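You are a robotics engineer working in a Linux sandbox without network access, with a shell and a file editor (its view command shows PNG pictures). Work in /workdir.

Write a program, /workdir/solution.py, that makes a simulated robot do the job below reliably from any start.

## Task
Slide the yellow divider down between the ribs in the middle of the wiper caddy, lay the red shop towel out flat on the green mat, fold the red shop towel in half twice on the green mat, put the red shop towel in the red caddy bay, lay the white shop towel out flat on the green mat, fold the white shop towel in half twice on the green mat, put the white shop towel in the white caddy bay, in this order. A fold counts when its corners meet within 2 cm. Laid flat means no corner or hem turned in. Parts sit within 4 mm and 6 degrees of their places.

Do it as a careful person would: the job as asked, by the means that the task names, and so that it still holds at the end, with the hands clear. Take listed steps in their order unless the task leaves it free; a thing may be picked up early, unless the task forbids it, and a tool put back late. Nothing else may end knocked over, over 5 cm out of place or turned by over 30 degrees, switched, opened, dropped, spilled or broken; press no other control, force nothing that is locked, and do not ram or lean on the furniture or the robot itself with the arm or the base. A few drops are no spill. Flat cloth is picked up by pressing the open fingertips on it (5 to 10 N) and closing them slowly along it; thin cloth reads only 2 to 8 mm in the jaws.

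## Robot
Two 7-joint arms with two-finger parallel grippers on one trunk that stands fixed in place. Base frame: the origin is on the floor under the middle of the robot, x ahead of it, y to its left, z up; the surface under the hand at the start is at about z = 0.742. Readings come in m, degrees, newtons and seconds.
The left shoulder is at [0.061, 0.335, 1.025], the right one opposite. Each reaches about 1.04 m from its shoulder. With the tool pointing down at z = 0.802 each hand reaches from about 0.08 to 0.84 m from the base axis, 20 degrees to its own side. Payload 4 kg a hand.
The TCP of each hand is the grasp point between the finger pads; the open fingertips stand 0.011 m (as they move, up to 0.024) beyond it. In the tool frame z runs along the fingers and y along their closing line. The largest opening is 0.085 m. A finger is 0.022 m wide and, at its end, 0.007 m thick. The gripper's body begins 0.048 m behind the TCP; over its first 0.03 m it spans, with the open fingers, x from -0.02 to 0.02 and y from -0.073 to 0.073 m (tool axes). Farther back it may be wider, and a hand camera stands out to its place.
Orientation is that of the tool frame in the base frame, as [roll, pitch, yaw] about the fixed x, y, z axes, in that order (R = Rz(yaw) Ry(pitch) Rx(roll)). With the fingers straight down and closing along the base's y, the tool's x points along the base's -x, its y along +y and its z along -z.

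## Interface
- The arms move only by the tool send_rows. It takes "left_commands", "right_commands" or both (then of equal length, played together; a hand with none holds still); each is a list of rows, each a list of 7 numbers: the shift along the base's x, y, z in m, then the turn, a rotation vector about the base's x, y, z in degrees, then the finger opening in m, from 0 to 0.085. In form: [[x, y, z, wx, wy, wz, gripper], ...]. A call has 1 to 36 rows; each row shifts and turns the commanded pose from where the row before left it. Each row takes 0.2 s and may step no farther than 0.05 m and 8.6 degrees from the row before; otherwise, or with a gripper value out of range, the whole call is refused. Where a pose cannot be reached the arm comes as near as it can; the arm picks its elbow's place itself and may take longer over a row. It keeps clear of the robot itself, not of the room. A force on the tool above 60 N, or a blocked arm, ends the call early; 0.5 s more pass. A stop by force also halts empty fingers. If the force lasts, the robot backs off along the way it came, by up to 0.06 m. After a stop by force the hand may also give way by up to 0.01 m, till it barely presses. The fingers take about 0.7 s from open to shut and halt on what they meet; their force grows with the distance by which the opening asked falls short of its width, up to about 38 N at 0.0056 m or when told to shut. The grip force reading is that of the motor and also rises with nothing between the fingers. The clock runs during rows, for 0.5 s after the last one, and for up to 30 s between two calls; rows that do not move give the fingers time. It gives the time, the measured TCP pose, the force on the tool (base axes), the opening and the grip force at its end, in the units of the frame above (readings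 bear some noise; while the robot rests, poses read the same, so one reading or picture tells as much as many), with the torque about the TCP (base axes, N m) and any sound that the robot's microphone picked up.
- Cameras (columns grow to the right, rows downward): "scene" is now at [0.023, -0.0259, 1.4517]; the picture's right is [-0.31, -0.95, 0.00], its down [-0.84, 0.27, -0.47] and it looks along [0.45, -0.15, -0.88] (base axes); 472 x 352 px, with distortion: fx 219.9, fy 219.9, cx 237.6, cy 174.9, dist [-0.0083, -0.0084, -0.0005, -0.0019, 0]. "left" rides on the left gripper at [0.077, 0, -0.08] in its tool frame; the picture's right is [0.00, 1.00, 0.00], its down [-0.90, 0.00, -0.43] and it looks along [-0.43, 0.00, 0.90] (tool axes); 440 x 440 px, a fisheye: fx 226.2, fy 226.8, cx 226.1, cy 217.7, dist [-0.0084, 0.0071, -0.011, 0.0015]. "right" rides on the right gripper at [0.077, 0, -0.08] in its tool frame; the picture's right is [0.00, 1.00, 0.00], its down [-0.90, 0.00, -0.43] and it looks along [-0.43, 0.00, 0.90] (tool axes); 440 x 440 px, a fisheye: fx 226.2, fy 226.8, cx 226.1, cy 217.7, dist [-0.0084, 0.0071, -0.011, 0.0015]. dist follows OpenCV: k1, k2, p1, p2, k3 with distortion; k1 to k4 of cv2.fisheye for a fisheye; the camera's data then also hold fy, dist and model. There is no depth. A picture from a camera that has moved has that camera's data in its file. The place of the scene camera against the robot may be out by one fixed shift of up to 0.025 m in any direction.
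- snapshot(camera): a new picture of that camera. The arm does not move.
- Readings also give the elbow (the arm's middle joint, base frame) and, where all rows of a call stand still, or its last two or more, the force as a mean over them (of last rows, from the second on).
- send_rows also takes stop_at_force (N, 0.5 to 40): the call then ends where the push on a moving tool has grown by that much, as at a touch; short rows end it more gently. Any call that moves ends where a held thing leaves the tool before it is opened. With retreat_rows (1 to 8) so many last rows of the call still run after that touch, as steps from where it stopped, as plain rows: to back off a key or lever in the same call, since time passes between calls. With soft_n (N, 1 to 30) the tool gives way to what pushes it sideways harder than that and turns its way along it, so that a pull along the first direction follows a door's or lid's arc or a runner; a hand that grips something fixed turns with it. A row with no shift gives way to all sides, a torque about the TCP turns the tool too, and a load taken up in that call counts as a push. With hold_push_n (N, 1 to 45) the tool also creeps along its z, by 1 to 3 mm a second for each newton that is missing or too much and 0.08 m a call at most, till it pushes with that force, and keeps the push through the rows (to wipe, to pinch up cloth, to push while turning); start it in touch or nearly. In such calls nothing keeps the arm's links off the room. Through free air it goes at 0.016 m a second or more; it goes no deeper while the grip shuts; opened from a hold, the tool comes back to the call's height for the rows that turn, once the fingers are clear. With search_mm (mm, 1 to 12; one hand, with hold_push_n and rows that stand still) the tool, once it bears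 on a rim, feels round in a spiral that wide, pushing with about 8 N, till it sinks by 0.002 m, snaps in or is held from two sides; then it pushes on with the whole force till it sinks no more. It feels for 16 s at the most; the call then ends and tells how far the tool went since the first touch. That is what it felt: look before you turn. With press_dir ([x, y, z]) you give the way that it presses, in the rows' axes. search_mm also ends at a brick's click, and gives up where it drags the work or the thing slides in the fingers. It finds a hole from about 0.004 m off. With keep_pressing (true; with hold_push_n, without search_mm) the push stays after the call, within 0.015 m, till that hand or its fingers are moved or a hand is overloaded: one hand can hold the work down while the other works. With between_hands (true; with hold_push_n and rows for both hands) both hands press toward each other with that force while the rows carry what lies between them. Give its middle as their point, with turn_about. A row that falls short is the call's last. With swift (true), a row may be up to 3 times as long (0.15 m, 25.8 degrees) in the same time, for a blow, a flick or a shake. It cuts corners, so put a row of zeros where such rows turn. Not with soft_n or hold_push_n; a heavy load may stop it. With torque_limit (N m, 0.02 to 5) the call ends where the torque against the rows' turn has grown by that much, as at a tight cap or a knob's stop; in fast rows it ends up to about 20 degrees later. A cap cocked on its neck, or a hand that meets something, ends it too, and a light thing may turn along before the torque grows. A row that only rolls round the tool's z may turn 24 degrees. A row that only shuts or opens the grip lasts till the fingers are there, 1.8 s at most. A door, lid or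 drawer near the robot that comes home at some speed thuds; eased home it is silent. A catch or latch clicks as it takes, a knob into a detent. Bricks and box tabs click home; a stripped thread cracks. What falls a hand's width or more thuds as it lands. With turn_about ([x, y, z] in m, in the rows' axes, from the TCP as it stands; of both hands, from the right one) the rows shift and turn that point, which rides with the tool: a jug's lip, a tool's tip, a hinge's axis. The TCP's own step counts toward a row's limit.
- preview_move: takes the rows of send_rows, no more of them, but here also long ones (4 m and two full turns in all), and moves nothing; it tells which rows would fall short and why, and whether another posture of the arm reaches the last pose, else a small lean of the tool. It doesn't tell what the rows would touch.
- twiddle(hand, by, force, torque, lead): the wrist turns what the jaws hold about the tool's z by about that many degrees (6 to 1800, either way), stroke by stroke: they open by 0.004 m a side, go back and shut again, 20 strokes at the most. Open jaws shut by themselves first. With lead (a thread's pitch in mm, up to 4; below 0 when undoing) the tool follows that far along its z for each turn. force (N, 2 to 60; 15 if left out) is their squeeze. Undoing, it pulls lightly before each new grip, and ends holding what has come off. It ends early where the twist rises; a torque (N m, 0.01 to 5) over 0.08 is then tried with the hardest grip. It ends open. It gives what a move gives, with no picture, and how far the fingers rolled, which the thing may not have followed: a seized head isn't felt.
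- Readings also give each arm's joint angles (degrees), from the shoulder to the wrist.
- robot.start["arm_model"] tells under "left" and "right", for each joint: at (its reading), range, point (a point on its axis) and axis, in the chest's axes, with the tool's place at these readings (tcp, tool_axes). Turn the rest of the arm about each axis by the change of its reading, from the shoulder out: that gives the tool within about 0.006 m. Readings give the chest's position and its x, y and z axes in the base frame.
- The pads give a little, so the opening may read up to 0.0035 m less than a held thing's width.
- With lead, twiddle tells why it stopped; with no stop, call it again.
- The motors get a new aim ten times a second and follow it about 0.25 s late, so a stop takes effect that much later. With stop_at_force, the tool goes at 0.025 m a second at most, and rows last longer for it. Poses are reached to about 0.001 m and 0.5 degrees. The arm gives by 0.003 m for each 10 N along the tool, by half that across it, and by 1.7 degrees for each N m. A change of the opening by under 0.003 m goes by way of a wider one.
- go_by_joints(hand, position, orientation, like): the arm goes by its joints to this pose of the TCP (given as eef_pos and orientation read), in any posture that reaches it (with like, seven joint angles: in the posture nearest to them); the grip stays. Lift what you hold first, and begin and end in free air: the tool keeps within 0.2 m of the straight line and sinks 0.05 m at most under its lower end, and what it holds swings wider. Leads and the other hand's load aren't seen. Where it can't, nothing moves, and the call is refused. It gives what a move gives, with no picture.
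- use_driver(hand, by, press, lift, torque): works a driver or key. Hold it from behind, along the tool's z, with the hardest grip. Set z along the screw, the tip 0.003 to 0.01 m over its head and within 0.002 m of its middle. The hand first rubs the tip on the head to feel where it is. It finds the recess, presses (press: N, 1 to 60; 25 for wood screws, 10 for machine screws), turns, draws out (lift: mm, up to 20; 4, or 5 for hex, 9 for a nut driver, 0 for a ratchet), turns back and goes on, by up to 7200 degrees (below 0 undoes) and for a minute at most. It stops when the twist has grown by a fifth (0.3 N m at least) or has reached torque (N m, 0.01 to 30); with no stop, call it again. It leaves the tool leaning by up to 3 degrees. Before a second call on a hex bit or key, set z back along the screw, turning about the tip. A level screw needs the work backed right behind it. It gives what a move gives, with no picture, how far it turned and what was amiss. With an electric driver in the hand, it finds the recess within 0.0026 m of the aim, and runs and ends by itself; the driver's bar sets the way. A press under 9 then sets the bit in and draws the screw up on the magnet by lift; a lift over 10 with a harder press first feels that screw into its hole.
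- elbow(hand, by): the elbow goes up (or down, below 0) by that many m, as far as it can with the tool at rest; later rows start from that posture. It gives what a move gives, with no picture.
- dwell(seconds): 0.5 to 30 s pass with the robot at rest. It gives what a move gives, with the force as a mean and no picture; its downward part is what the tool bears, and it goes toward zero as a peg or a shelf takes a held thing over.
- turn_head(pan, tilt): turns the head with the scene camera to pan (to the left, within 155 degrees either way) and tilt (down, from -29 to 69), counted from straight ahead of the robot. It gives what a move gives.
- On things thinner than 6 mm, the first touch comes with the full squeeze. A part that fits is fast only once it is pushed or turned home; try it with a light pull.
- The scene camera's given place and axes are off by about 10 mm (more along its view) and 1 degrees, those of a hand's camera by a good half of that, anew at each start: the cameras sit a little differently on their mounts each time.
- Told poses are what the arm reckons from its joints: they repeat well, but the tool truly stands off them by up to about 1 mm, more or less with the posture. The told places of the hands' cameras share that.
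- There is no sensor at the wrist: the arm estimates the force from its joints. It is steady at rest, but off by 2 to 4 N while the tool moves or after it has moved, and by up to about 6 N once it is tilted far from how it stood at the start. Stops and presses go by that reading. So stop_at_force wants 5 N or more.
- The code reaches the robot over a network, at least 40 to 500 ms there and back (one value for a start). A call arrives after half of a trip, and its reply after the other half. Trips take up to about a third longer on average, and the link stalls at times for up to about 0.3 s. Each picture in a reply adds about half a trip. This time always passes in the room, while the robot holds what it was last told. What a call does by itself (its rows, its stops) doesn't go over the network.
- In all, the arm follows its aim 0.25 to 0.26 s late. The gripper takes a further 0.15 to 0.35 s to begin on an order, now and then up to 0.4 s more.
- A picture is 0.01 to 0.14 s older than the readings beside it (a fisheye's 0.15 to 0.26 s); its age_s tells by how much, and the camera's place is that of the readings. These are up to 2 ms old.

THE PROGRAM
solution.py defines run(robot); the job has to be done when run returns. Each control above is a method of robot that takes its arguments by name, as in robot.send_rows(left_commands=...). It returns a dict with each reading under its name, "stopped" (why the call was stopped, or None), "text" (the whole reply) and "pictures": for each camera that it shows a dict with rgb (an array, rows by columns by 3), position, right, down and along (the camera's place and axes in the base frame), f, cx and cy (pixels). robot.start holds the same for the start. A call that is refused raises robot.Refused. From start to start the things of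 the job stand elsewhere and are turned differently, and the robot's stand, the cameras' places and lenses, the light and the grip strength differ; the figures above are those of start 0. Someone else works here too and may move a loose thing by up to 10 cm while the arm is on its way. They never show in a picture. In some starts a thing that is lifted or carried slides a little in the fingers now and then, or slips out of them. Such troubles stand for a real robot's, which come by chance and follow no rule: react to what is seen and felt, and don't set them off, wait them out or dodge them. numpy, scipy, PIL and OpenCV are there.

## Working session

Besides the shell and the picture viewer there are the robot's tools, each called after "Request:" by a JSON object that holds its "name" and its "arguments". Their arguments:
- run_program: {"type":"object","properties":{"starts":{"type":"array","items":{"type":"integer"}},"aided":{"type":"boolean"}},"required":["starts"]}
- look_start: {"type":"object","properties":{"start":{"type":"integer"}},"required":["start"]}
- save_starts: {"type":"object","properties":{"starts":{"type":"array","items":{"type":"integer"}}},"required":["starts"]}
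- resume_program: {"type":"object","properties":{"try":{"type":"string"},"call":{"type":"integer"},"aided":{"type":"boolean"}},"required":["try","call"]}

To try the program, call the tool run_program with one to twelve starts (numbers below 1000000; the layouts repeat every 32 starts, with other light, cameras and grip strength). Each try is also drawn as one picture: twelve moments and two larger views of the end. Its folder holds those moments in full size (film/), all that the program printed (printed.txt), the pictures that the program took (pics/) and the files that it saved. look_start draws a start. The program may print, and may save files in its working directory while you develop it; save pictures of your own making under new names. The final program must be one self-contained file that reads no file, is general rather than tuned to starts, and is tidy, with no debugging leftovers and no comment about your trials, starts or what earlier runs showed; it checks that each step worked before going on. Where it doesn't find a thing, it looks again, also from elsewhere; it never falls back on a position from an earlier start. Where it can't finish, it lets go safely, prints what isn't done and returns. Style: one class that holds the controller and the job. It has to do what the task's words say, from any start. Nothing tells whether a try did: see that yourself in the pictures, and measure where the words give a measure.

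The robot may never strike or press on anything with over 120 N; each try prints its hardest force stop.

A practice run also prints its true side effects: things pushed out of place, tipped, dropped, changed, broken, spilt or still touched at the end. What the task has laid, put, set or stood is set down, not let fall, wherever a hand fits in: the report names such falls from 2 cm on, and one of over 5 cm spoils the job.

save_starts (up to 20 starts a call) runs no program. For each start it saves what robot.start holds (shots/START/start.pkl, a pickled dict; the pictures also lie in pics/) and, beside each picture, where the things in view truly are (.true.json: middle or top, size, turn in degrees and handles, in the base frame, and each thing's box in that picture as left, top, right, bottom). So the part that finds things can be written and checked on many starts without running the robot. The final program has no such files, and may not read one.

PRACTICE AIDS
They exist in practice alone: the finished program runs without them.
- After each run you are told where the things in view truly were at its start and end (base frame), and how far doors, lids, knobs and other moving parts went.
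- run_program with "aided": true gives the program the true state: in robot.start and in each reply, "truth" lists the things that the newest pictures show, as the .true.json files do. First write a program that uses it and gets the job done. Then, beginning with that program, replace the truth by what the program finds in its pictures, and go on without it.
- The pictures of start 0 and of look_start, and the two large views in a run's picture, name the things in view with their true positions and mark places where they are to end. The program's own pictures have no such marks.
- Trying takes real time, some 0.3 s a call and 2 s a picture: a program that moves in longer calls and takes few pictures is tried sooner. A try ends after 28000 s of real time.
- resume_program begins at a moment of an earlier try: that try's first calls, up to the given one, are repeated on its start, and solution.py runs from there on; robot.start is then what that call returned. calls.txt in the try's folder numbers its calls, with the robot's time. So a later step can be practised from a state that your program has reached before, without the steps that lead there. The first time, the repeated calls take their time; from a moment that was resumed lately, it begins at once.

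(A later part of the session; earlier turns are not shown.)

View /workdir/pics/m.png

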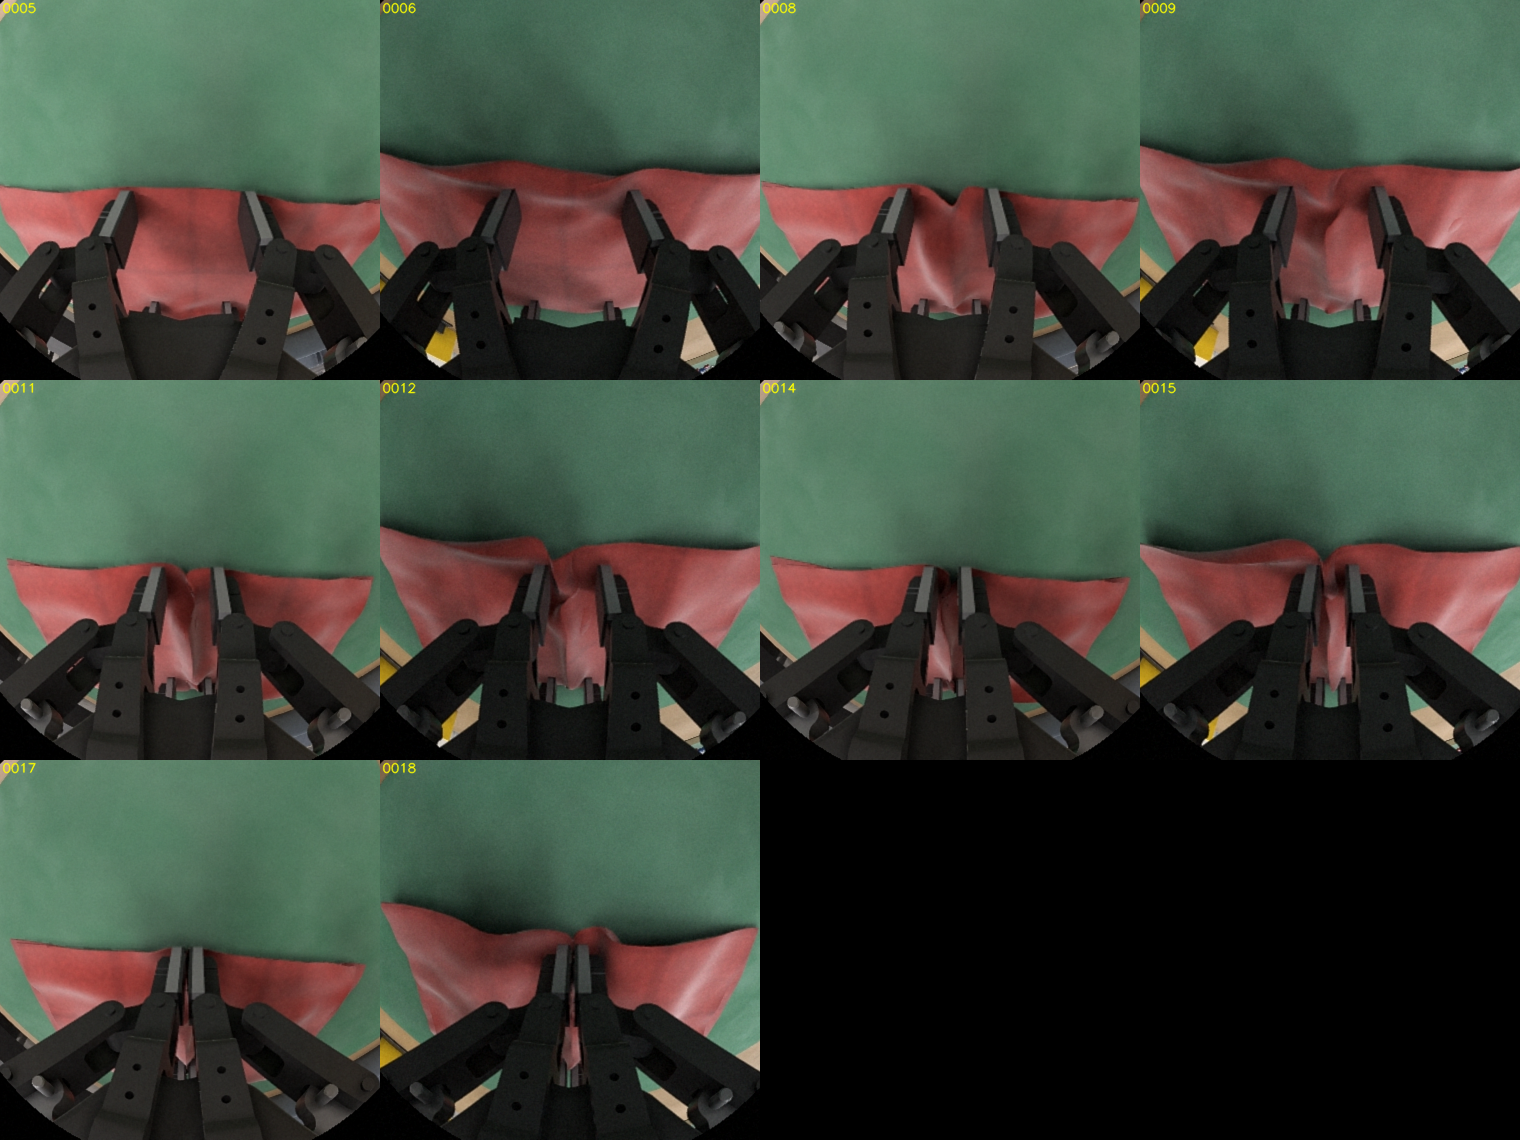

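```bash
cd /workdir; wc -l src/*; cat src/00_head.py src/10_motion.py src/20_camera.py
```

```text
   77 src/00_head.py
  172 src/10_motion.py
  153 src/20_camera.py
   90 src/30_mat.py
  100 src/40_divider.py
  158 src/41_divider.py
   86 src/50_towel.py
  278 src/60_spread.py
   91 src/70_fold.py
 1205 total
"""Fits the divider into the wiper caddy, then spreads, folds and stows both shop towels."""
import itertools

import cv2
import numpy as np
from scipy.ndimage import gaussian_filter1d
from scipy.optimize import least_squares
from scipy.spatial.transform import Rotation

HANDS = ("left", "right")
SIDE = {"left": 1.0, "right": -1.0}
OTHER = {"left": "right", "right": "left"}

# The robot (m). A pose is [x, y, z, yaw, lean x, lean y, opening]: the yaw turns the hand that
# points straight down, and the lean (degrees) tips its wrist toward +x or +y.
SHOULDER = np.array([0.06, 0.33, 1.025])
WRIST_TO_TCP = 0.31
WRIST_RANGE = (0.275, 0.718)
POINTING_DOWN = Rotation.from_euler("xyz", [180, 0, 180], degrees=True)
PARKED_JOINTS = [-30.0, 21.0, 0.0, 87.0, 0.0, 72.0, 120.0]
OPEN = 0.085
FINGERTIP = 0.024
FINGER_WIDTH = 0.022

# The things (m).
MAT_Z = 0.742
TABLE_Z = MAT_Z - 0.002
TRAVEL_Z = MAT_Z + 0.13
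MAT_SIZE = np.array([0.365, 0.4])
TOWEL_SIDE = 0.298
TOUCH_Z = MAT_Z + FINGERTIP + 0.003
PINCH_GAP = 0.045
TAIL = 0.014
LANDING = (30.0, 0.004)
FOLD_PUSH = 8.0
STACK_PUSH = 18.0
STACK_GAP = 0.06
STACK_INSETS = (0.013, 0.018)
STACK_STRETCH = 0.004
STRIP_BEARING = 147.0
QUARTER_BEARING = 128.0
SQUEEZE_STEP = 0.005
DIVIDER_SIZE = np.array([0.194, 0.006, 0.06])
DIVIDER_CORNERS = np.array(list(itertools.product((-0.5, 0.5), repeat=3))) * DIVIDER_SIZE
# How freely a fit shifts (m) and turns (degrees) the divider on its length, thickness and height.
STANDING = np.array([0.03, 0.03, 0.0003, 0.2, 0.2, 10.0])
LYING = np.array([0.03, 0.001, 0.03, 0.3, 10.0, 0.3])
HELD = np.array([0.02, 0.003, 0.0001, 0.1, 0.05, 1.0])
SEATED = np.array([0.003, 0.0005, 0.02, 0.1, 3.0, 0.1])
CADDY_FLOOR_Z = TABLE_Z + 0.004
CADDY_RIM_Z = TABLE_Z + 0.045
SEATED_Z = CADDY_FLOOR_Z + DIVIDER_SIZE[2] / 2
CADDY_SIZE = np.array([0.4, 0.204])
BAY_OFFSET = 0.1
LABEL_SIZE = np.array([0.165, 0.17])

# Colours as log(R/G) and log(B/G), counted from the table top's.
TABLE_TINT = np.array([0.2, -0.28])
TINTS = (("table", (0.0, 0.0)), ("green", (-0.57, 0.04)), ("red", (0.5, 0.22)),
         ("white", (-0.18, 0.26)), ("yellow", (0.03, -0.8)), ("yellow", (-0.17, -0.27)))


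class TowelJob:
    """Moves the two arms, reads their cameras and does the job step by step.

    A step that goes wrong raises RuntimeError; the caller makes the hands safe and tries again.
    """

    def __init__(self, robot):
        self.robot = robot
        self.now = robot.start
        self.aim = {hand: self.measured(hand, 0.0, OPEN) for hand in HANDS}
        self.mount_error = {hand: np.zeros(6) for hand in HANDS}
        self.survey = []
        self.mat = None
        self.caddy = None

    # ------------------------------------------------------------------ poses

    @staticmethod
    def rotation(pose):
        lean = Rotation.from_rotvec([-pose[5], pose[4], 0.0], degrees=True)
        return lean * Rotation.from_euler("z", pose[3], degrees=True) * POINTING_DOWN

    @staticmethod
    def unit(degrees):
        return np.array([np.cos(np.radians(degrees)), np.sin(np.radians(degrees))])

    @staticmethod
    def bearing(vector):
        return float(np.degrees(np.arctan2(vector[1], vector[0])))

    @staticmethod
    def nearest_turn(angle, to, period=360.0):
        return angle + period * np.round((to - angle) / period)

    @staticmethod
    def altered(pose, by=(0.0, 0.0, 0.0), z=None, gap=None):
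        pose = np.array(pose, float)
        pose[:len(by)] += by
        if z is not None:
            pose[2] = z
        if gap is not None:
            pose[6] = gap
        return pose

    def pose_of(self, at, rotation, near_yaw, gap):
        up = -rotation.apply([0.0, 0.0, 1.0])
        lean = np.degrees(np.arccos(np.clip(up[2], -1, 1))) * up[:2] / (np.hypot(*up[:2]) + 1e-12)
        pose = np.r_[at, 0.0, lean, gap]
        yaw = (self.rotation(pose).inv() * rotation).as_rotvec(degrees=True)[2]
        pose[3] = self.nearest_turn(-yaw, near_yaw)
        return pose

    def measured(self, hand, near_yaw=None, gap=None):
        rotation = Rotation.from_euler("xyz", self.now[hand + "_orientation"], degrees=True)
        if near_yaw is None:
            near_yaw, gap = self.aim[hand][3], self.aim[hand][6]
        return self.pose_of(self.now[hand + "_eef_pos"], rotation, near_yaw, gap)

    def shortfall(self, hand, pose):
        """The shift that brings the wrist of this pose into the range that the arm serves."""
        arm = pose[:3] - self.rotation(pose).apply([0.0, 0.0, WRIST_TO_TCP]) - SHOULDER * [1.0, SIDE[hand], 1.0]
        length = np.linalg.norm(arm)
        return arm * (np.clip(length, *WRIST_RANGE) / length - 1.0)

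    def overreach(self, hand, pose):
        return np.linalg.norm(self.shortfall(hand, pose))

    def within_reach(self, hand, pose):
        shift = self.shortfall(hand, pose)
        return self.altered(pose, by=shift * max(1.0 - 0.006 / (np.linalg.norm(shift) + 1e-9), 0.0))

    def reach(self, hand, at, yaw, gap, lean=(0.0, 0.0), pivot=FINGERTIP):
        """An upright hand at `at`, leaned as far as it takes about a point `pivot` below its TCP."""
        inward = SHOULDER[:2] * [1.0, SIDE[hand]] - np.asarray(at[:2])
        inward /= np.linalg.norm(inward)
        poses = []
        for more in sorted(range(-20, 46), key=abs):
            pose = np.r_[at, yaw, lean + more * inward, gap]
            pose[:3] -= self.rotation(pose).apply([0.0, 0.0, pivot]) + [0.0, 0.0, pivot]
            if not self.overreach(hand, pose):
                return pose
            poses.append(pose)
        return min(poses, key=lambda pose: self.overreach(hand, pose))

    def gap(self, hand):
        return self.now[hand + "_finger_gap"]

    def force(self, hand):
        return np.array(self.now[hand + "_wrist_force"])

    # ------------------------------------------------------------------ moving

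    def plan(self, legs):
        """Cuts legs into rows of poses. A leg holds a pose for each hand that moves, and may hold
        `step` (m a row), `rows` (the least number) and `ramp` (the opening changes gradually)."""
        hands = [hand for hand in HANDS if any(hand in leg for leg in legs)]
        tracks = {hand: [self.aim[hand]] for hand in hands}
        for leg in legs:
            ends = {hand: (tracks[hand][-1], leg.get(hand, tracks[hand][-1])) for hand in hands}
            count = leg.get("rows", 1)
            for start, end in ends.values():
                turn = abs(end[3] - start[3]) + np.linalg.norm(end[4:6] - start[4:6])
                count = max(count, np.linalg.norm(end[:3] - start[:3]) / leg.get("step", 0.042),
                            turn / 8.2)
            count = int(np.ceil(count))
            for hand, (start, end) in ends.items():
                for pose in np.linspace(start, end, count + 1)[1:]:
                    pose = self.within_reach(hand, pose) if hand in leg else pose
                    tracks[hand].append(pose if leg.get("ramp") else self.altered(pose, gap=end[6]))
        return tracks

    def rows_of(self, track):
        return [[*map(float, end[:3] - start[:3]),
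                 *map(float, (self.rotation(end) * self.rotation(start).inv()).as_rotvec(degrees=True)),
                 float(np.clip(end[6], 0.0, OPEN))] for start, end in zip(track, track[1:])]

    def attempt(self, *legs, **options):
        """Plays the legs, and tells whether they were played to their end."""
        tracks = self.plan(legs)
        for first in range(0, len(next(iter(tracks.values()))) - 1, 36):
            parts = {hand: track[first:first + 37] for hand, track in tracks.items()}
            rows = {hand + "_commands": self.rows_of(part) for hand, part in parts.items()}
            self.now = self.robot.send_rows(**rows, **options)
            cut = bool(self.now["stopped"]) or "out of reach" in self.now["text"]
            for hand, part in parts.items():
                self.follow(hand, part, cut, "hold_push_n" in options)
            if cut:
                return False
        return True

    def follow(self, hand, track, cut, pushed):
        """Keeps the aim in step with the robot's own commanded pose."""
        if cut:
            here = np.array(self.now[hand + "_eef_pos"])
            rotation = Rotation.from_euler("xyz", self.now[hand + "_orientation"], degrees=True)
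            reached = min(track, key=lambda pose: np.linalg.norm(pose[:3] - here)
                          + 0.1 * (self.rotation(pose) * rotation.inv()).magnitude())
            self.aim[hand] = self.measured(hand, reached[3], reached[6])
            return
        self.aim[hand] = track[-1].copy()
        actual = self.measured(hand)
        if pushed:
            self.aim[hand][2] = actual[2] - 0.0003 * self.force(hand)[2]
        elif np.linalg.norm(self.force(hand)) < 3.5:
            if np.linalg.norm(actual[:3] - self.aim[hand][:3]) > 0.002:
                self.aim[hand][:3] = actual[:3]
            if np.linalg.norm(actual[3:6] - self.aim[hand][3:6]) > 0.8:
                self.aim[hand][3:6] = actual[3:6]

    def move(self, *legs, **options):
        if not self.attempt(*legs, **options):
            raise RuntimeError(self.now["stopped"] or "a pose was out of reach")

    def parking(self, hand):
        """A pose out of the other arm's way."""
        return self.reach(hand, [0.45, 0.55 * SIDE[hand], MAT_Z + 0.27], 90.0 * SIDE[hand], OPEN)

    def unwind(self, hand):
        """Parks the hand by way of its joints, which brings the arm into its roomiest posture."""
        pose = self.parking(hand)
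        orientation = self.rotation(pose).as_euler("xyz", degrees=True)
        try:
            self.now = self.robot.go_by_joints(hand=hand, position=pose[:3].tolist(),
                                               orientation=orientation.tolist(), like=PARKED_JOINTS)
        except self.robot.Refused:
            return
        self.aim[hand] = self.measured(hand, pose[3], self.aim[hand][6])

    def fly(self, settle=0, **goals):
        """Takes empty hands to their goals, rising clear of the things on the table first."""
        for last in (False, True):
            low = [hand for hand in goals if self.aim[hand][2] < TRAVEL_Z - 0.01]
            legs = [{hand: self.altered(self.aim[hand], z=TRAVEL_Z) for hand in low}] if low else []
            legs.append({hand: self.altered(goal, z=max(goal[2], TRAVEL_Z)) for hand, goal in goals.items()})
            if any(goal[2] < TRAVEL_Z for goal in goals.values()):
                legs.append({**goals, "step": 0.03})
            if settle:
                legs.append({**goals, "rows": settle})
            if self.attempt(*legs):
                return
            if last or self.now["stopped"]:
                raise RuntimeError(self.now["stopped"] or "a pose was out of reach")
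            self.attempt({hand: self.altered(self.aim[hand], z=max(self.aim[hand][2], TRAVEL_Z + 0.08))
                          for hand in goals})
            for hand in goals:
                self.unwind(hand)

    # ------------------------------------------------------------------ cameras

    def shoot(self, camera):
        return self.view_of(camera, self.robot.snapshot(camera=camera)["pictures"][camera])

    def view_of(self, camera, picture):
        """A picture with its camera's place, the pixels that show the room, and their tints."""
        view = dict(picture, camera=camera,
                    axes=np.array([picture["right"], picture["down"], picture["along"]], float))
        rgb = cv2.GaussianBlur(np.asarray(picture["rgb"], np.float32), (0, 0), 0.7)
        rows, columns = np.indices(rgb.shape[:2])
        free = np.ones(rgb.shape[:2], bool)
        if camera != "scene":
            aside, gap = np.abs(columns - picture["cx"]), self.gap(camera)
            free = (rows < 243) | ((aside < max(1300 * gap - 50, 600 * gap - 8)) & (rows < 345))
            free |= (aside > 48 + 950 * gap) & (rows < 285)
            free &= np.hypot(columns - picture["cx"], rows - picture["cy"]) < 240
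        free[:2], free[-2:], free[:, :2], free[:, -2:] = False, False, False, False
        view["image"], view["free"] = rgb, free
        view["table"] = self.table_colour(view)
        return view

    @staticmethod
    def tint(rgb):
        logs = np.log(np.maximum(rgb, 0.0) + 3.0)
        return logs[..., [0, 2]] - logs[..., [1]]

    def table_colour(self, view):
        """The table top's colour in this picture, the reference for all other colours."""
        rgb = view["image"][view["free"] & (view["image"][..., 1] > 50)]
        tints, centre = self.tint(rgb), TABLE_TINT
        for radius in (0.2, 0.12, 0.08):
            near = np.linalg.norm(tints - centre, axis=1) < radius
            if near.sum() < 200:
                return 130.0 * np.exp([centre[0], 0.0, centre[1]])
            centre = np.median(tints[near], axis=0)
        return np.median(rgb[near], axis=0)

    def placed(self, view, error=None):
        """The camera's place and axes, with the error of its mount taken out."""
        if error is None:
            error = self.mount_error.get(view["camera"], np.zeros(6))
        return (view["position"] + error[:3] @ view["axes"],
                Rotation.from_rotvec(error[3:]).as_matrix() @ view["axes"])

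    def project(self, view, points):
        position, axes = self.placed(view)
        x, y, z = np.moveaxis((np.asarray(points, float) - position) @ axes.T, -1, 0)
        k = view["dist"]
        if view["model"] == "fisheye":
            radius = np.hypot(x, y) + 1e-12
            angle = np.arctan2(radius, z)
            scale = angle * np.polyval([k[3], k[2], k[1], k[0], 1.0], angle ** 2) / radius
        else:
            z = np.maximum(z, 1e-6)
            scale = np.polyval([k[1], k[0], 1.0], np.minimum((x * x + y * y) / z ** 2, 2.5)) / z
        return np.stack([view["cx"] + view["f"] * x * scale, view["cy"] + view["fy"] * y * scale], -1)

    def rays(self, view, pixels, error=None):
        """The place of a hand's camera and the directions in which it sees these pixels."""
        position, axes = self.placed(view, error)
        offset = (np.asarray(pixels, float) - [view["cx"], view["cy"]]) / [view["f"], view["fy"]]
        radius = np.linalg.norm(offset, axis=-1, keepdims=True) + 1e-12
        angle, k = radius, view["dist"]
        for _ in range(5):
            angle = radius / np.polyval([k[3], k[2], k[1], k[0], 1.0], angle ** 2)
        return position, np.concatenate([offset / radius * np.sin(angle), np.cos(angle)], -1) @ axes

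    def on_level(self, view, pixels, z, error=None):
        position, directions = self.rays(view, pixels, error)
        return position[:2] + directions[..., :2] * (z - position[2]) / directions[..., 2:]

    @staticmethod
    def read(view, pixels):
        """Colours (over the table's) at a 2D array of pixels, and where they show the room."""
        u, v = np.moveaxis(pixels.astype(np.float32), -1, 0)
        rgb = cv2.remap(view["image"], u, v, cv2.INTER_LINEAR)
        seen = cv2.remap(view["free"].astype(np.uint8), u, v, cv2.INTER_NEAREST) > 0
        return rgb * (130.0 / view["table"]), seen

    def sample(self, view, points):
        return self.read(view, self.project(view, points))

    def top_view(self, view, centre, half, z, cell):
        """The picture as a map of the level z: its colours, what is seen, and the cells' places."""
        steps = np.arange(-half, half, cell)
        places = np.stack(np.meshgrid(centre[0] + steps, centre[1] + steps, indexing="ij"), -1)
        rgb, seen = self.sample(view, np.dstack([places, np.full(places.shape[:2], z)]))
        return rgb, seen, places

    def mask_of(self, rgb, colour):
        tints = self.tint(rgb)
        nearest = np.argmin([np.linalg.norm(tints - tint, axis=-1) for _, tint in TINTS], axis=0)
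        return np.array([name == colour for name, _ in TINTS])[nearest] & (rgb.max(axis=-1) > 40)

    @staticmethod
    def patches(mask, least=1):
        """The connected parts of a mask with their holes filled, the largest first."""
        contours, _ = cv2.findContours(mask.astype(np.uint8), cv2.RETR_EXTERNAL, cv2.CHAIN_APPROX_NONE)
        contours = sorted((c for c in contours if cv2.contourArea(c) >= least),
                          key=cv2.contourArea, reverse=True)
        return [cv2.drawContours(np.zeros(mask.shape, np.uint8), [c], -1, 1, -1) > 0 for c in contours]

    def box_of(self, points, near_turn=0.0):
        """Middle, size and turn of the least rectangle round the points, turned about as given."""
        _, _, turn = cv2.minAreaRect(np.asarray(points, np.float32) * 1000)
        turn = self.nearest_turn(turn, near_turn, 90.0)
        axes = np.array([self.unit(turn), self.unit(turn + 90)])
        low, high = (points @ axes.T).min(axis=0), (points @ axes.T).max(axis=0)
        return (low + high) / 2 @ axes, high - low, turn

    def sharpen(self, view, pixels, across):
        """Moves pixels along `across` onto the edge there. Gives those that lie on a clear edge,
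        and the colours beyond it."""
        across = across / (np.linalg.norm(across, axis=1, keepdims=True) + 1e-12)
        offsets = np.linspace(-4.0, 4.0, 33)
        rgb, seen = self.read(view, pixels[:, None] + offsets[:, None] * across[:, None])
        near, far = rgb[:, :4].mean(axis=1), rgb[:, -4:].mean(axis=1)
        contrast = np.linalg.norm(far - near, axis=1)
        clear = seen.all(axis=1) & (contrast > 25)
        share = np.einsum("ijk,ik->ij", rgb - near[:, None], far - near)[clear] / contrast[clear, None] ** 2
        crossing = [np.interp(0.5, np.maximum.accumulate(row), offsets) for row in share]
        return pixels[clear] + np.reshape(crossing, (-1, 1)) * across[clear], far[clear]

    def border(self, view, mask, every=1):
        """The pixels on the outer border of a mask of the picture, and the colours beyond them."""
        contours, _ = cv2.findContours(mask.astype(np.uint8), cv2.RETR_EXTERNAL, cv2.CHAIN_APPROX_NONE)
        pixels = [contour[::every, 0] for contour in contours if len(contour) > 12]
        if not pixels:
            return np.zeros((0, 2)), np.zeros((0, 3))
        u, v = np.vstack(pixels).T
        down, right = np.gradient(cv2.GaussianBlur(mask.astype(np.float32), (0, 0), 2.0))
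        return self.sharpen(view, np.stack([u, v], -1).astype(float), -np.stack([right[v, u], down[v, u]], -1))

    def coloured(self, view, colour):
        """The mask of the picture's pixels that have this colour."""
        return self.mask_of(view["image"] * (130.0 / view["table"]), colour) & view["free"]

    def outside_box(self, points, box, size):
        """How far level points lie outside a rectangle (x, y, turn); below 0 inside it."""
        axes = np.array([self.unit(box[2]), self.unit(box[2] + 90)])
        return (np.abs((points - box[:2]) @ axes.T) - np.asarray(size) / 2).max(axis=-1)

    def looking_at(self, hand, target, height, yaw=None):
        """The pose whose camera stands `height` above the mat's level, over the target."""
        yaw = 90.0 * SIDE[hand] if yaw is None else yaw
        at = np.asarray(target[:2]) + (0.077 - 0.03 * height) * self.unit(yaw)
        return self.reach(hand, [*at, MAT_Z + height - 0.08], yaw, OPEN, pivot=height - 0.08)

    def look(self, hand, pose):
        self.fly(settle=2, **{hand: pose, OTHER[hand]: self.parking(OTHER[hand])})
        return self.shoot(hand)
```

```bash
cd /workdir; cat src/30_mat.py src/40*.py src/41*.py
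```

```text
    # ------------------------------------------------------------------ the mat

    def mat_in(self, view):
        """Middle and turn of the green patch that best matches the mat, or None."""
        cell = 0.005
        rgb, seen, places = self.top_view(view, (0.6, 0.0), 0.7, MAT_Z, cell)
        table = self.mask_of(rgb, "table") & seen
        for patch in self.patches(self.mask_of(rgb, "green") & seen, 0.4 * MAT_SIZE.prod() / cell ** 2):
            middle, size, turn = self.box_of(places[patch])
            rim = (cv2.dilate(patch.astype(np.uint8), np.ones((7, 7))) > 0) & ~patch & seen
            if np.abs(size - MAT_SIZE).max() < 0.05 and table[rim].mean() > 0.4:
                return np.r_[middle, turn]
        return None

    def find_mat(self):
        for camera in ("scene", "right", "left"):
            self.mat = self.mat_in(self.view_of(camera, self.robot.start["pictures"][camera]))
            if self.mat is not None:
                return
        for hand, y in itertools.product(("right", "left"), (0.1, -0.05, 0.3)):
            self.fly(**{hand: self.looking_at(hand, (0.52, y * SIDE[hand]), 0.42),
                        OTHER[hand]: self.parking(OTHER[hand])})
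            for camera in (hand, "scene"):
                self.mat = self.mat_in(self.shoot(camera))
                if self.mat is not None:
                    return
        raise RuntimeError("the green mat was not found")

    def on_mat(self, ahead, left):
        return self.mat[:2] + ahead * self.unit(self.mat[2]) + left * self.unit(self.mat[2] + 90)

    def search(self, finder, name, views=()):
        """What `finder` finds in these views or, failing that, in new ones from all round the mat."""
        for view in views:
            found = finder(view)
            if found is not None:
                return found
        for hand, ahead, aside, yaw in (("right", 0.05, 0.0, 0), ("right", 0.05, 0.3, 90),
                                        ("left", 0.05, 0.3, 90), ("right", 0.2, 0.1, 90),
                                        ("left", 0.2, 0.1, 90), ("left", -0.05, 0.0, 0)):
            pose = self.looking_at(hand, self.on_mat(ahead, aside * SIDE[hand]), 0.38, yaw * SIDE[hand])
            found = finder(self.look(hand, pose))
            if found is not None:
                return found
        raise RuntimeError(f"the {name} was not found")

    def look_down_on(self, place, height, finder, name):
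        """Looks from above at a thing thought to be there, and follows it if it is elsewhere."""
        for _ in range(3):
            hand = "right" if place[1] < self.mat[1] + 0.15 else "left"
            view = self.look(hand, self.looking_at(hand, place, height))
            found = self.search(finder, name, [view])
            seen_at = np.atleast_2d(found[0] if isinstance(found, tuple) else found)[:, :2].mean(axis=0)
            if np.linalg.norm(seen_at - place[:2]) < 0.17 * height:
                break
            place = seen_at
        return view, found

    def calibrate(self, hand):
        """Finds how the hand's camera sits on its mount, from several views of the mat's edges."""
        views = []
        for yaw, height, ahead, aside in ((0, 0.33, -0.03, 0.03), (170, 0.3, -0.02, 0.05),
                                          (130, 0.22, -0.1, 0.12), (90, 0.33, 0.0, 0.03)):
            pose = self.looking_at(hand, self.on_mat(ahead, aside * SIDE[hand]), height, yaw * SIDE[hand])
            views.append(self.look(hand, pose))
            if len(views) == 1 and self.mat_in(views[0]) is not None:
                self.mat = self.mat_in(views[0])
        self.fit_mount(hand, views)
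        self.survey += views

    def fit_mount(self, hand, views):
        edges = []
        for view in views:
            pixels, beyond = self.border(view, self.coloured(view, "green"), every=6)
            edges.append(pixels[self.mask_of(beyond, "table")])

        def off_edge(guess):
            points = [self.on_level(view, pixels, MAT_Z, guess[:6]) for view, pixels in zip(views, edges)]
            return self.outside_box(np.vstack(points), guess[6:9], guess[9:])

        guess = np.r_[self.mount_error[hand], self.mat, MAT_SIZE]
        for span in (0.04, 0.004):
            near = np.abs(off_edge(guess)) < span
            if near.sum() < 150:
                raise RuntimeError("too little of the mat's edge was seen")
            fit = least_squares(lambda x: 1000 * np.r_[off_edge(x)[near], 0.05 * x[:3], 0.03 * x[3:6],
                                                       3.0 * (x[9:] - MAT_SIZE)],
                                guess, loss="soft_l1", f_scale=0.4, x_scale="jac")
            guess = fit.x
        self.mount_error[hand], self.mat = guess[:6], guess[6:9]

    # ------------------------------------------------------------------ seeing caddy and divider

    def caddy_in(self, view):
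        """The caddy's middle and the bearing of its red bay, from the bays' labels, or None."""
        cell = 0.004
        rgb, seen, places = self.top_view(view, self.mat, 0.72, CADDY_FLOOR_Z, cell)
        pale = self.mask_of(rgb, "white") & seen
        bare = (self.mask_of(rgb, "table") | self.mask_of(rgb, "green")) & seen
        for patch in self.patches(self.mask_of(rgb, "red") & seen, 0.3 * LABEL_SIZE.prod() / cell ** 2):
            rim = (cv2.dilate(patch.astype(np.uint8), np.ones((7, 7))) > 0) & ~patch & seen
            middle, _, turn = self.box_of(places[patch])
            scores = {}
            for way in turn + 90.0 * np.arange(4):
                other = np.r_[middle - 1.8 * BAY_OFFSET * self.unit(way), way]
                area = self.outside_box(places, other, (0.16, 0.08)) < 0
                scores[way] = np.mean((pale & (rgb[..., 1] > 140))[area]) - 5 * np.mean(bare[area])
            way = max(scores, key=scores.get)
            if pale[rim].mean() > 0.5 and scores[way] > 0.15:
                along = places[patch] @ self.unit(way)
                back = middle @ self.unit(way) - along.min() + BAY_OFFSET - LABEL_SIZE[0] / 2
                return np.r_[middle - back * self.unit(way), way]
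        return None

    def fit_caddy(self, view, caddy):
        """Refines the caddy's pose on the edges of its labels, seen from above."""
        def off_label(points, guess):
            return np.min([self.outside_box(points, guess[:3] + np.r_[bay * self.unit(guess[2]), 0.0],
                                            LABEL_SIZE + guess[3]) for bay in (-BAY_OFFSET, BAY_OFFSET)], axis=0)

        guess = np.r_[caddy, 0.0]
        pixels, _ = self.border(view, self.coloured(view, "red"), every=2)
        for span in (0.03, 0.004, 0.002):
            points = self.on_level(view, pixels, CADDY_FLOOR_Z)
            points = points[np.abs(off_label(points, guess)) < span]
            if len(points) < 40:
                raise RuntimeError("the caddy's labels were not seen well")
            guess = least_squares(lambda x: 1000 * np.r_[off_label(points, x), 3.0 * x[3]], guess,
                                  loss="soft_l1", f_scale=0.3, x_scale="jac").x
            pixels = self.label_edges(view, guess[:3])
        return guess[:3]

    def label_edges(self, view, caddy):
        spots, ways = [], []
        for bay, side in itertools.product((-BAY_OFFSET, BAY_OFFSET), range(4)):
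            outward, along = self.unit(caddy[2] + 90 * side), self.unit(caddy[2] + 90 * side + 90)
            if side % 2 or outward @ self.unit(caddy[2]) * bay < 0:
                middle = caddy[:2] + bay * self.unit(caddy[2]) + outward * LABEL_SIZE[side % 2] / 2
                for offset in np.linspace(-0.075, 0.075, 15 if side % 2 else 50):
                    spots.append([*(middle + offset * along), CADDY_FLOOR_Z])
                    ways.append([*(0.001 * outward), 0.0])
        pixels = self.project(view, spots)
        pixels, beyond = self.sharpen(view, pixels, self.project(view, np.add(spots, ways)) - pixels)
        return pixels[~self.mask_of(beyond, "yellow")]

    @staticmethod
    def off_divider(plate, position, directions):
        """The angles by which sight lines pass outside the divider. A plate is its middle and its
        rotation, whose axes run along its length, its thickness and its height."""
        sights = plate[0] + plate[1].apply(DIVIDER_CORNERS) - position
        normals = np.cross(sights[:, None], sights[None])[~np.eye(8, dtype=bool)]
        normals /= np.linalg.norm(normals, axis=1, keepdims=True) + 1e-15
        return (directions @ normals[(normals @ sights.T < 1e-9).all(axis=1)].T).max(axis=-1)

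    def fit_divider(self, view, plate, slack):
        """Fits the plate to the yellow outline; `slack` tells how freely it shifts and turns along
        its axes. Gives the plate and the share by which it covers the yellow of the picture."""
        def moved(x):
            return plate[0] + plate[1].apply(x[:3] * slack[:3]), \
                plate[1] * Rotation.from_rotvec(x[3:6] * slack[3:], degrees=True)

        rows, columns = np.indices(view["free"].shape)
        position, grid = self.rays(view, np.dstack([columns, rows]))
        region = self.off_divider(plate, position, grid) < 0.2
        yellow = self.coloured(view, "yellow") & region
        pixels, beyond = self.border(view, yellow)
        _, directions = self.rays(view, pixels[beyond.max(axis=1) > 75])
        if len(directions) < 40:
            return plate, 0.0
        x = least_squares(lambda x: np.r_[view["f"] * self.off_divider(moved(x), position, directions) - x[6], x],
                          np.zeros(7), loss="soft_l1", f_scale=0.4).x
        lit = (view["image"] * (130.0 / view["table"])).max(axis=-1) > 75
        model = (view["f"] * self.off_divider(moved(x), position, grid) < 1.0) & view["free"] & (lit | yellow)
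        return moved(x), (model & yellow).sum() / (model | yellow).sum()

    def divider_in(self, view):
        """The divider's plate, standing or lying, or None."""
        cell = 0.003
        rgb, seen, places = self.top_view(view, self.mat, 0.66, SEATED_Z, cell)
        best = (None, 0.7)
        for patch in self.patches(self.mask_of(rgb, "yellow") & seen, 20)[:2]:
            middle, size, turn = self.box_of(places[patch])
            turn += 90.0 * (size[1] > size[0])
            for lying, end in itertools.product((False, True), (0.0, -0.5, 0.5)):
                at = np.r_[middle + end * (DIVIDER_SIZE[0] - size.max()) * self.unit(turn), SEATED_Z]
                if lying:
                    at = np.r_[self.on_level(view, self.project(view, at), MAT_Z + 0.003), MAT_Z + 0.003]
                plate = at, Rotation.from_euler("xz", [90.0 * lying, turn], degrees=True)
                best = max(best, self.fit_divider(view, plate, LYING if lying else STANDING), key=lambda fit: fit[1])
        return best[0]

    # ------------------------------------------------------------------ fitting the divider

    def locate_caddy(self):
        rough = self.search(self.caddy_in, "caddy", self.survey[::-1]) if self.caddy is None else self.caddy
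        self.caddy = self.fit_caddy(*self.look_down_on(rough, 0.24, self.caddy_in, "caddy"))

    def locate_divider(self):
        rough = self.search(self.divider_in, "divider", self.survey[::-1])
        return self.look_down_on(rough[0], 0.25, self.divider_in, "divider")[1]

    def holding(self, middle, yaw, tilt, offset, gap=0.0):
        """The pose that holds a standing divider, leaning along it and off its middle by so much."""
        height = middle[2] + DIVIDER_SIZE[2] / 2 - 0.009 + 0.00022 * tilt
        return np.r_[middle[:2] + offset * self.unit(yaw), height, yaw, tilt * self.unit(yaw), gap]

    def choose_hold(self, plate):
        """The hand, yaw, tilt and offset that reach both the divider and its slot. Where it is out
        of reach head on, the jaws come at it a little askew and its loose rest turns along."""
        slot = np.r_[self.caddy[:2], SEATED_Z]
        choices = []
        for hand, way, tilt, offset, askew in itertools.product(
                HANDS, (90, 230), (0, 15, 30, 40, 47, 54), (0.0, 0.02, 0.035, 0.05), range(-24, 25, 3)):
            yaw = self.nearest_turn(self.bearing(plate[1].as_matrix()[:, 0]), way * SIDE[hand], 180) + askew
            final = self.nearest_turn(self.caddy[2] + 90, yaw, 180)
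            beyond = max(self.overreach(hand, self.holding(plate[0], yaw, tilt, offset)),
                         self.overreach(hand, self.holding(slot, final, tilt, offset)))
            cost = 4000 * max(beyond - 0.006, 0.0) + 300 * beyond + abs(askew) + 0.1 * tilt + 100 * offset
            cost += 2 * (hand == "left") + 3 * (abs(yaw) > 180) + 100 * (abs(final) > 285)
            choices.append((cost, hand, yaw, tilt, offset))
        return min(choices)[1:]

    def grip(self, hand, pose):
        """Shuts the jaws on the divider with their full force."""
        for _ in range(3):
            self.attempt({hand: self.altered(pose, gap=0.0), "rows": 3})
            if 0.003 < self.gap(hand) < 0.0075 and self.now[hand + "_grasp_force"] > 15:
                return
            self.attempt({hand: self.altered(pose, gap=0.016), "rows": 2})
        raise RuntimeError("the jaws did not close on the divider")

    def pick_divider(self, plate):
        """Takes the standing divider and lifts it; gives the hand and the tilt and offset of its hold."""
        for _ in range(4):
            hand, yaw, tilt, offset = self.choose_hold(plate)
            pose = self.holding(plate[0], yaw, tilt, offset, gap=0.045)
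            over = self.altered(pose, by=np.r_[-0.012 * self.unit(self.bearing(pose[:2])), 0.045])
            self.fly(settle=2, **{hand: over, OTHER[hand]: self.parking(OTHER[hand])})
            seen, share = self.fit_divider(self.shoot(hand), plate, STANDING)
            if share > 0.7 and np.linalg.norm(seen[0] - plate[0]) < 0.008:
                break
            plate = self.locate_divider()
        else:
            raise RuntimeError("the divider was not where it had been seen")
        pose = self.holding(seen[0], yaw, tilt, offset, gap=0.045)
        self.move({hand: self.altered(pose, by=[0.0, 0.0, 0.03]), "step": 0.015})
        self.move({hand: pose, "step": 0.005}, stop_at_force=15)
        self.move({hand: self.altered(pose, gap=0.014), "rows": 2, "ramp": True})
        self.grip(hand, pose)
        self.move({hand: self.altered(self.aim[hand], by=[0.0, 0.0, 0.056]), "step": 0.012})
        return hand, tilt, offset

    def held_plate(self, hand, view, tilt, offset):
        """The divider as the camera of the holding hand sees it, and how far along it has slid."""
        pose = self.measured(hand)
        middle = pose[:3] - self.holding(np.zeros(3), pose[3], tilt, offset)[:3]
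        turn = Rotation.from_euler("z", pose[3], degrees=True)
        fits = [self.fit_divider(view, (middle + turn.apply([slid, 0.0, 0.0]), turn), HELD)
                for slid in (0.0, 0.012, 0.03)]
        plate, share = max(fits, key=lambda fit: fit[1])
        if share < 0.5 or self.gap(hand) < 0.003:
            raise RuntimeError("the divider is not in the hand")
        return plate, (plate[0] - middle) @ turn.apply([1.0, 0.0, 0.0])

    def level_divider(self, hand, tilt, offset):
        """Stands the divider on the mat between the loosened jaws and takes a new, square hold."""
        middle = np.r_[self.on_mat(0.0, 0.05 * SIDE[hand]), MAT_Z + DIVIDER_SIZE[2] / 2]
        pose = self.holding(middle, self.aim[hand][3], tilt, offset)
        high = max(self.aim[hand][2], pose[2] + 0.075)
        self.move({hand: self.altered(self.aim[hand], z=high), "step": 0.02},
                  {hand: self.altered(pose, z=high), "step": 0.03})
        self.attempt({hand: self.altered(pose, by=[0.0, 0.0, -0.012]), "step": 0.005}, stop_at_force=10)
        self.attempt({hand: self.altered(self.aim[hand], gap=0.012), "rows": 4})
        self.attempt({hand: self.altered(pose, gap=0.012), "step": 0.005})
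        self.grip(hand, pose)
        self.move({hand: self.altered(self.aim[hand], by=[0.0, 0.0, 0.054]), "step": 0.02})

    def line_up(self, hand, tilt, offset, slid, nudge):
        """Hovers with the divider over its slot, corrected by sight. False if it slid in the jaws."""
        yaw = self.nearest_turn(self.caddy[2] + 90, self.aim[hand][3], 180)
        middle = np.r_[self.caddy[:2] - slid * self.unit(yaw), SEATED_Z + 0.048]
        pose = self.holding(middle, yaw, tilt, offset)
        self.move({hand: self.altered(pose, by=[0.0, 0.0, 0.008]), "step": 0.03})
        for _ in range(4):
            self.move({hand: pose, "step": 0.01}, {"rows": 2})
            view = self.shoot(hand)
            plate, now_slid = self.held_plate(hand, view, tilt, offset)
            if abs(now_slid - slid) > 0.0015:
                return False
            rough = self.caddy_in(view)
            if rough is not None and self.label_share(view, self.caddy) < 0.9:
                self.caddy = rough
            self.caddy = self.fit_caddy(view, self.caddy)
            shift = self.caddy[:2] + nudge * self.unit(self.caddy[2]) - plate[0][:2]
            turn = self.nearest_turn(self.caddy[2] + 90 - self.bearing(plate[1].as_matrix()[:, 0]), 0.0, 180)
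            middle[:2] += shift
            yaw += turn
            pose = self.holding(middle, yaw, tilt, offset)
            if np.linalg.norm(shift) < 0.0025 and abs(turn) < 1.0:
                self.move({hand: pose})
                return True
        raise RuntimeError("the divider could not be lined up with its slot")

    def label_share(self, view, caddy):
        """The share of the red label's place that looks red."""
        rgb, seen, places = self.top_view(view, caddy, 0.25, CADDY_FLOOR_Z, 0.004)
        label = np.r_[caddy[:2] + BAY_OFFSET * self.unit(caddy[2]), caddy[2]]
        area = (self.outside_box(places, label, LABEL_SIZE) < 0) & seen
        red = np.any(self.patches(self.mask_of(rgb, "red") & seen) or [~area], axis=0)
        return red[area].sum() / max(area.sum(), 1)

    def slide_in(self, hand, tilt, offset, slid):
        """Lowers the divider between the ribs; backs out again if it catches on them."""
        hover = self.aim[hand].copy()
        if self.attempt({hand: self.altered(hover, by=[0.0, 0.0, -0.02]), "step": 0.002}, stop_at_force=8):
            if abs(self.held_plate(hand, self.shoot(hand), tilt, offset)[1] - slid) < 0.0015:
                self.attempt({hand: self.altered(hover, by=[0.0, 0.0, -0.052]), "step": 0.004}, stop_at_force=12)
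                if self.aim[hand][2] < hover[2] - 0.045:
                    return True
        self.move({hand: self.altered(self.aim[hand], z=hover[2] + 0.008), "step": 0.008})
        return False

    def divider_is_seated(self):
        view = self.look("right", self.looking_at("right", self.caddy[:2] - [0.07, 0.0], 0.28))
        self.caddy = self.fit_caddy(view, self.caddy)
        home = np.r_[self.caddy[:2], SEATED_Z], Rotation.from_euler("z", self.caddy[2] + 90, degrees=True)
        plate, share = self.fit_divider(view, home, SEATED)
        shift = np.abs(home[1].inv().apply(plate[0] - home[0]))
        turn = np.degrees((home[1].inv() * plate[1]).magnitude())
        return share > 0.7 and shift.max() < 0.005 and turn < 3.0

    def insert_divider(self):
        self.locate_caddy()
        hand, tilt, offset = self.pick_divider(self.locate_divider())
        slid = self.held_plate(hand, self.shoot(hand), tilt, offset)[1]
        square = abs(slid) < 0.003
        for nudge in (0.0, 0.0, 0.0007, -0.0007, 0.0014, -0.0014, 0.0):
            if not square:
                self.level_divider(hand, tilt, offset)
                slid = self.held_plate(hand, self.shoot(hand), tilt, offset)[1]
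            square = self.line_up(hand, tilt, offset, slid, nudge)
            if square and self.slide_in(hand, tilt, offset, slid):
                break
        else:
            raise RuntimeError("the divider did not go between the ribs")
        self.attempt({hand: self.altered(self.aim[hand], gap=0.04), "rows": 3})
        if not self.divider_is_seated():
            raise RuntimeError("the divider does not sit in its place")
```

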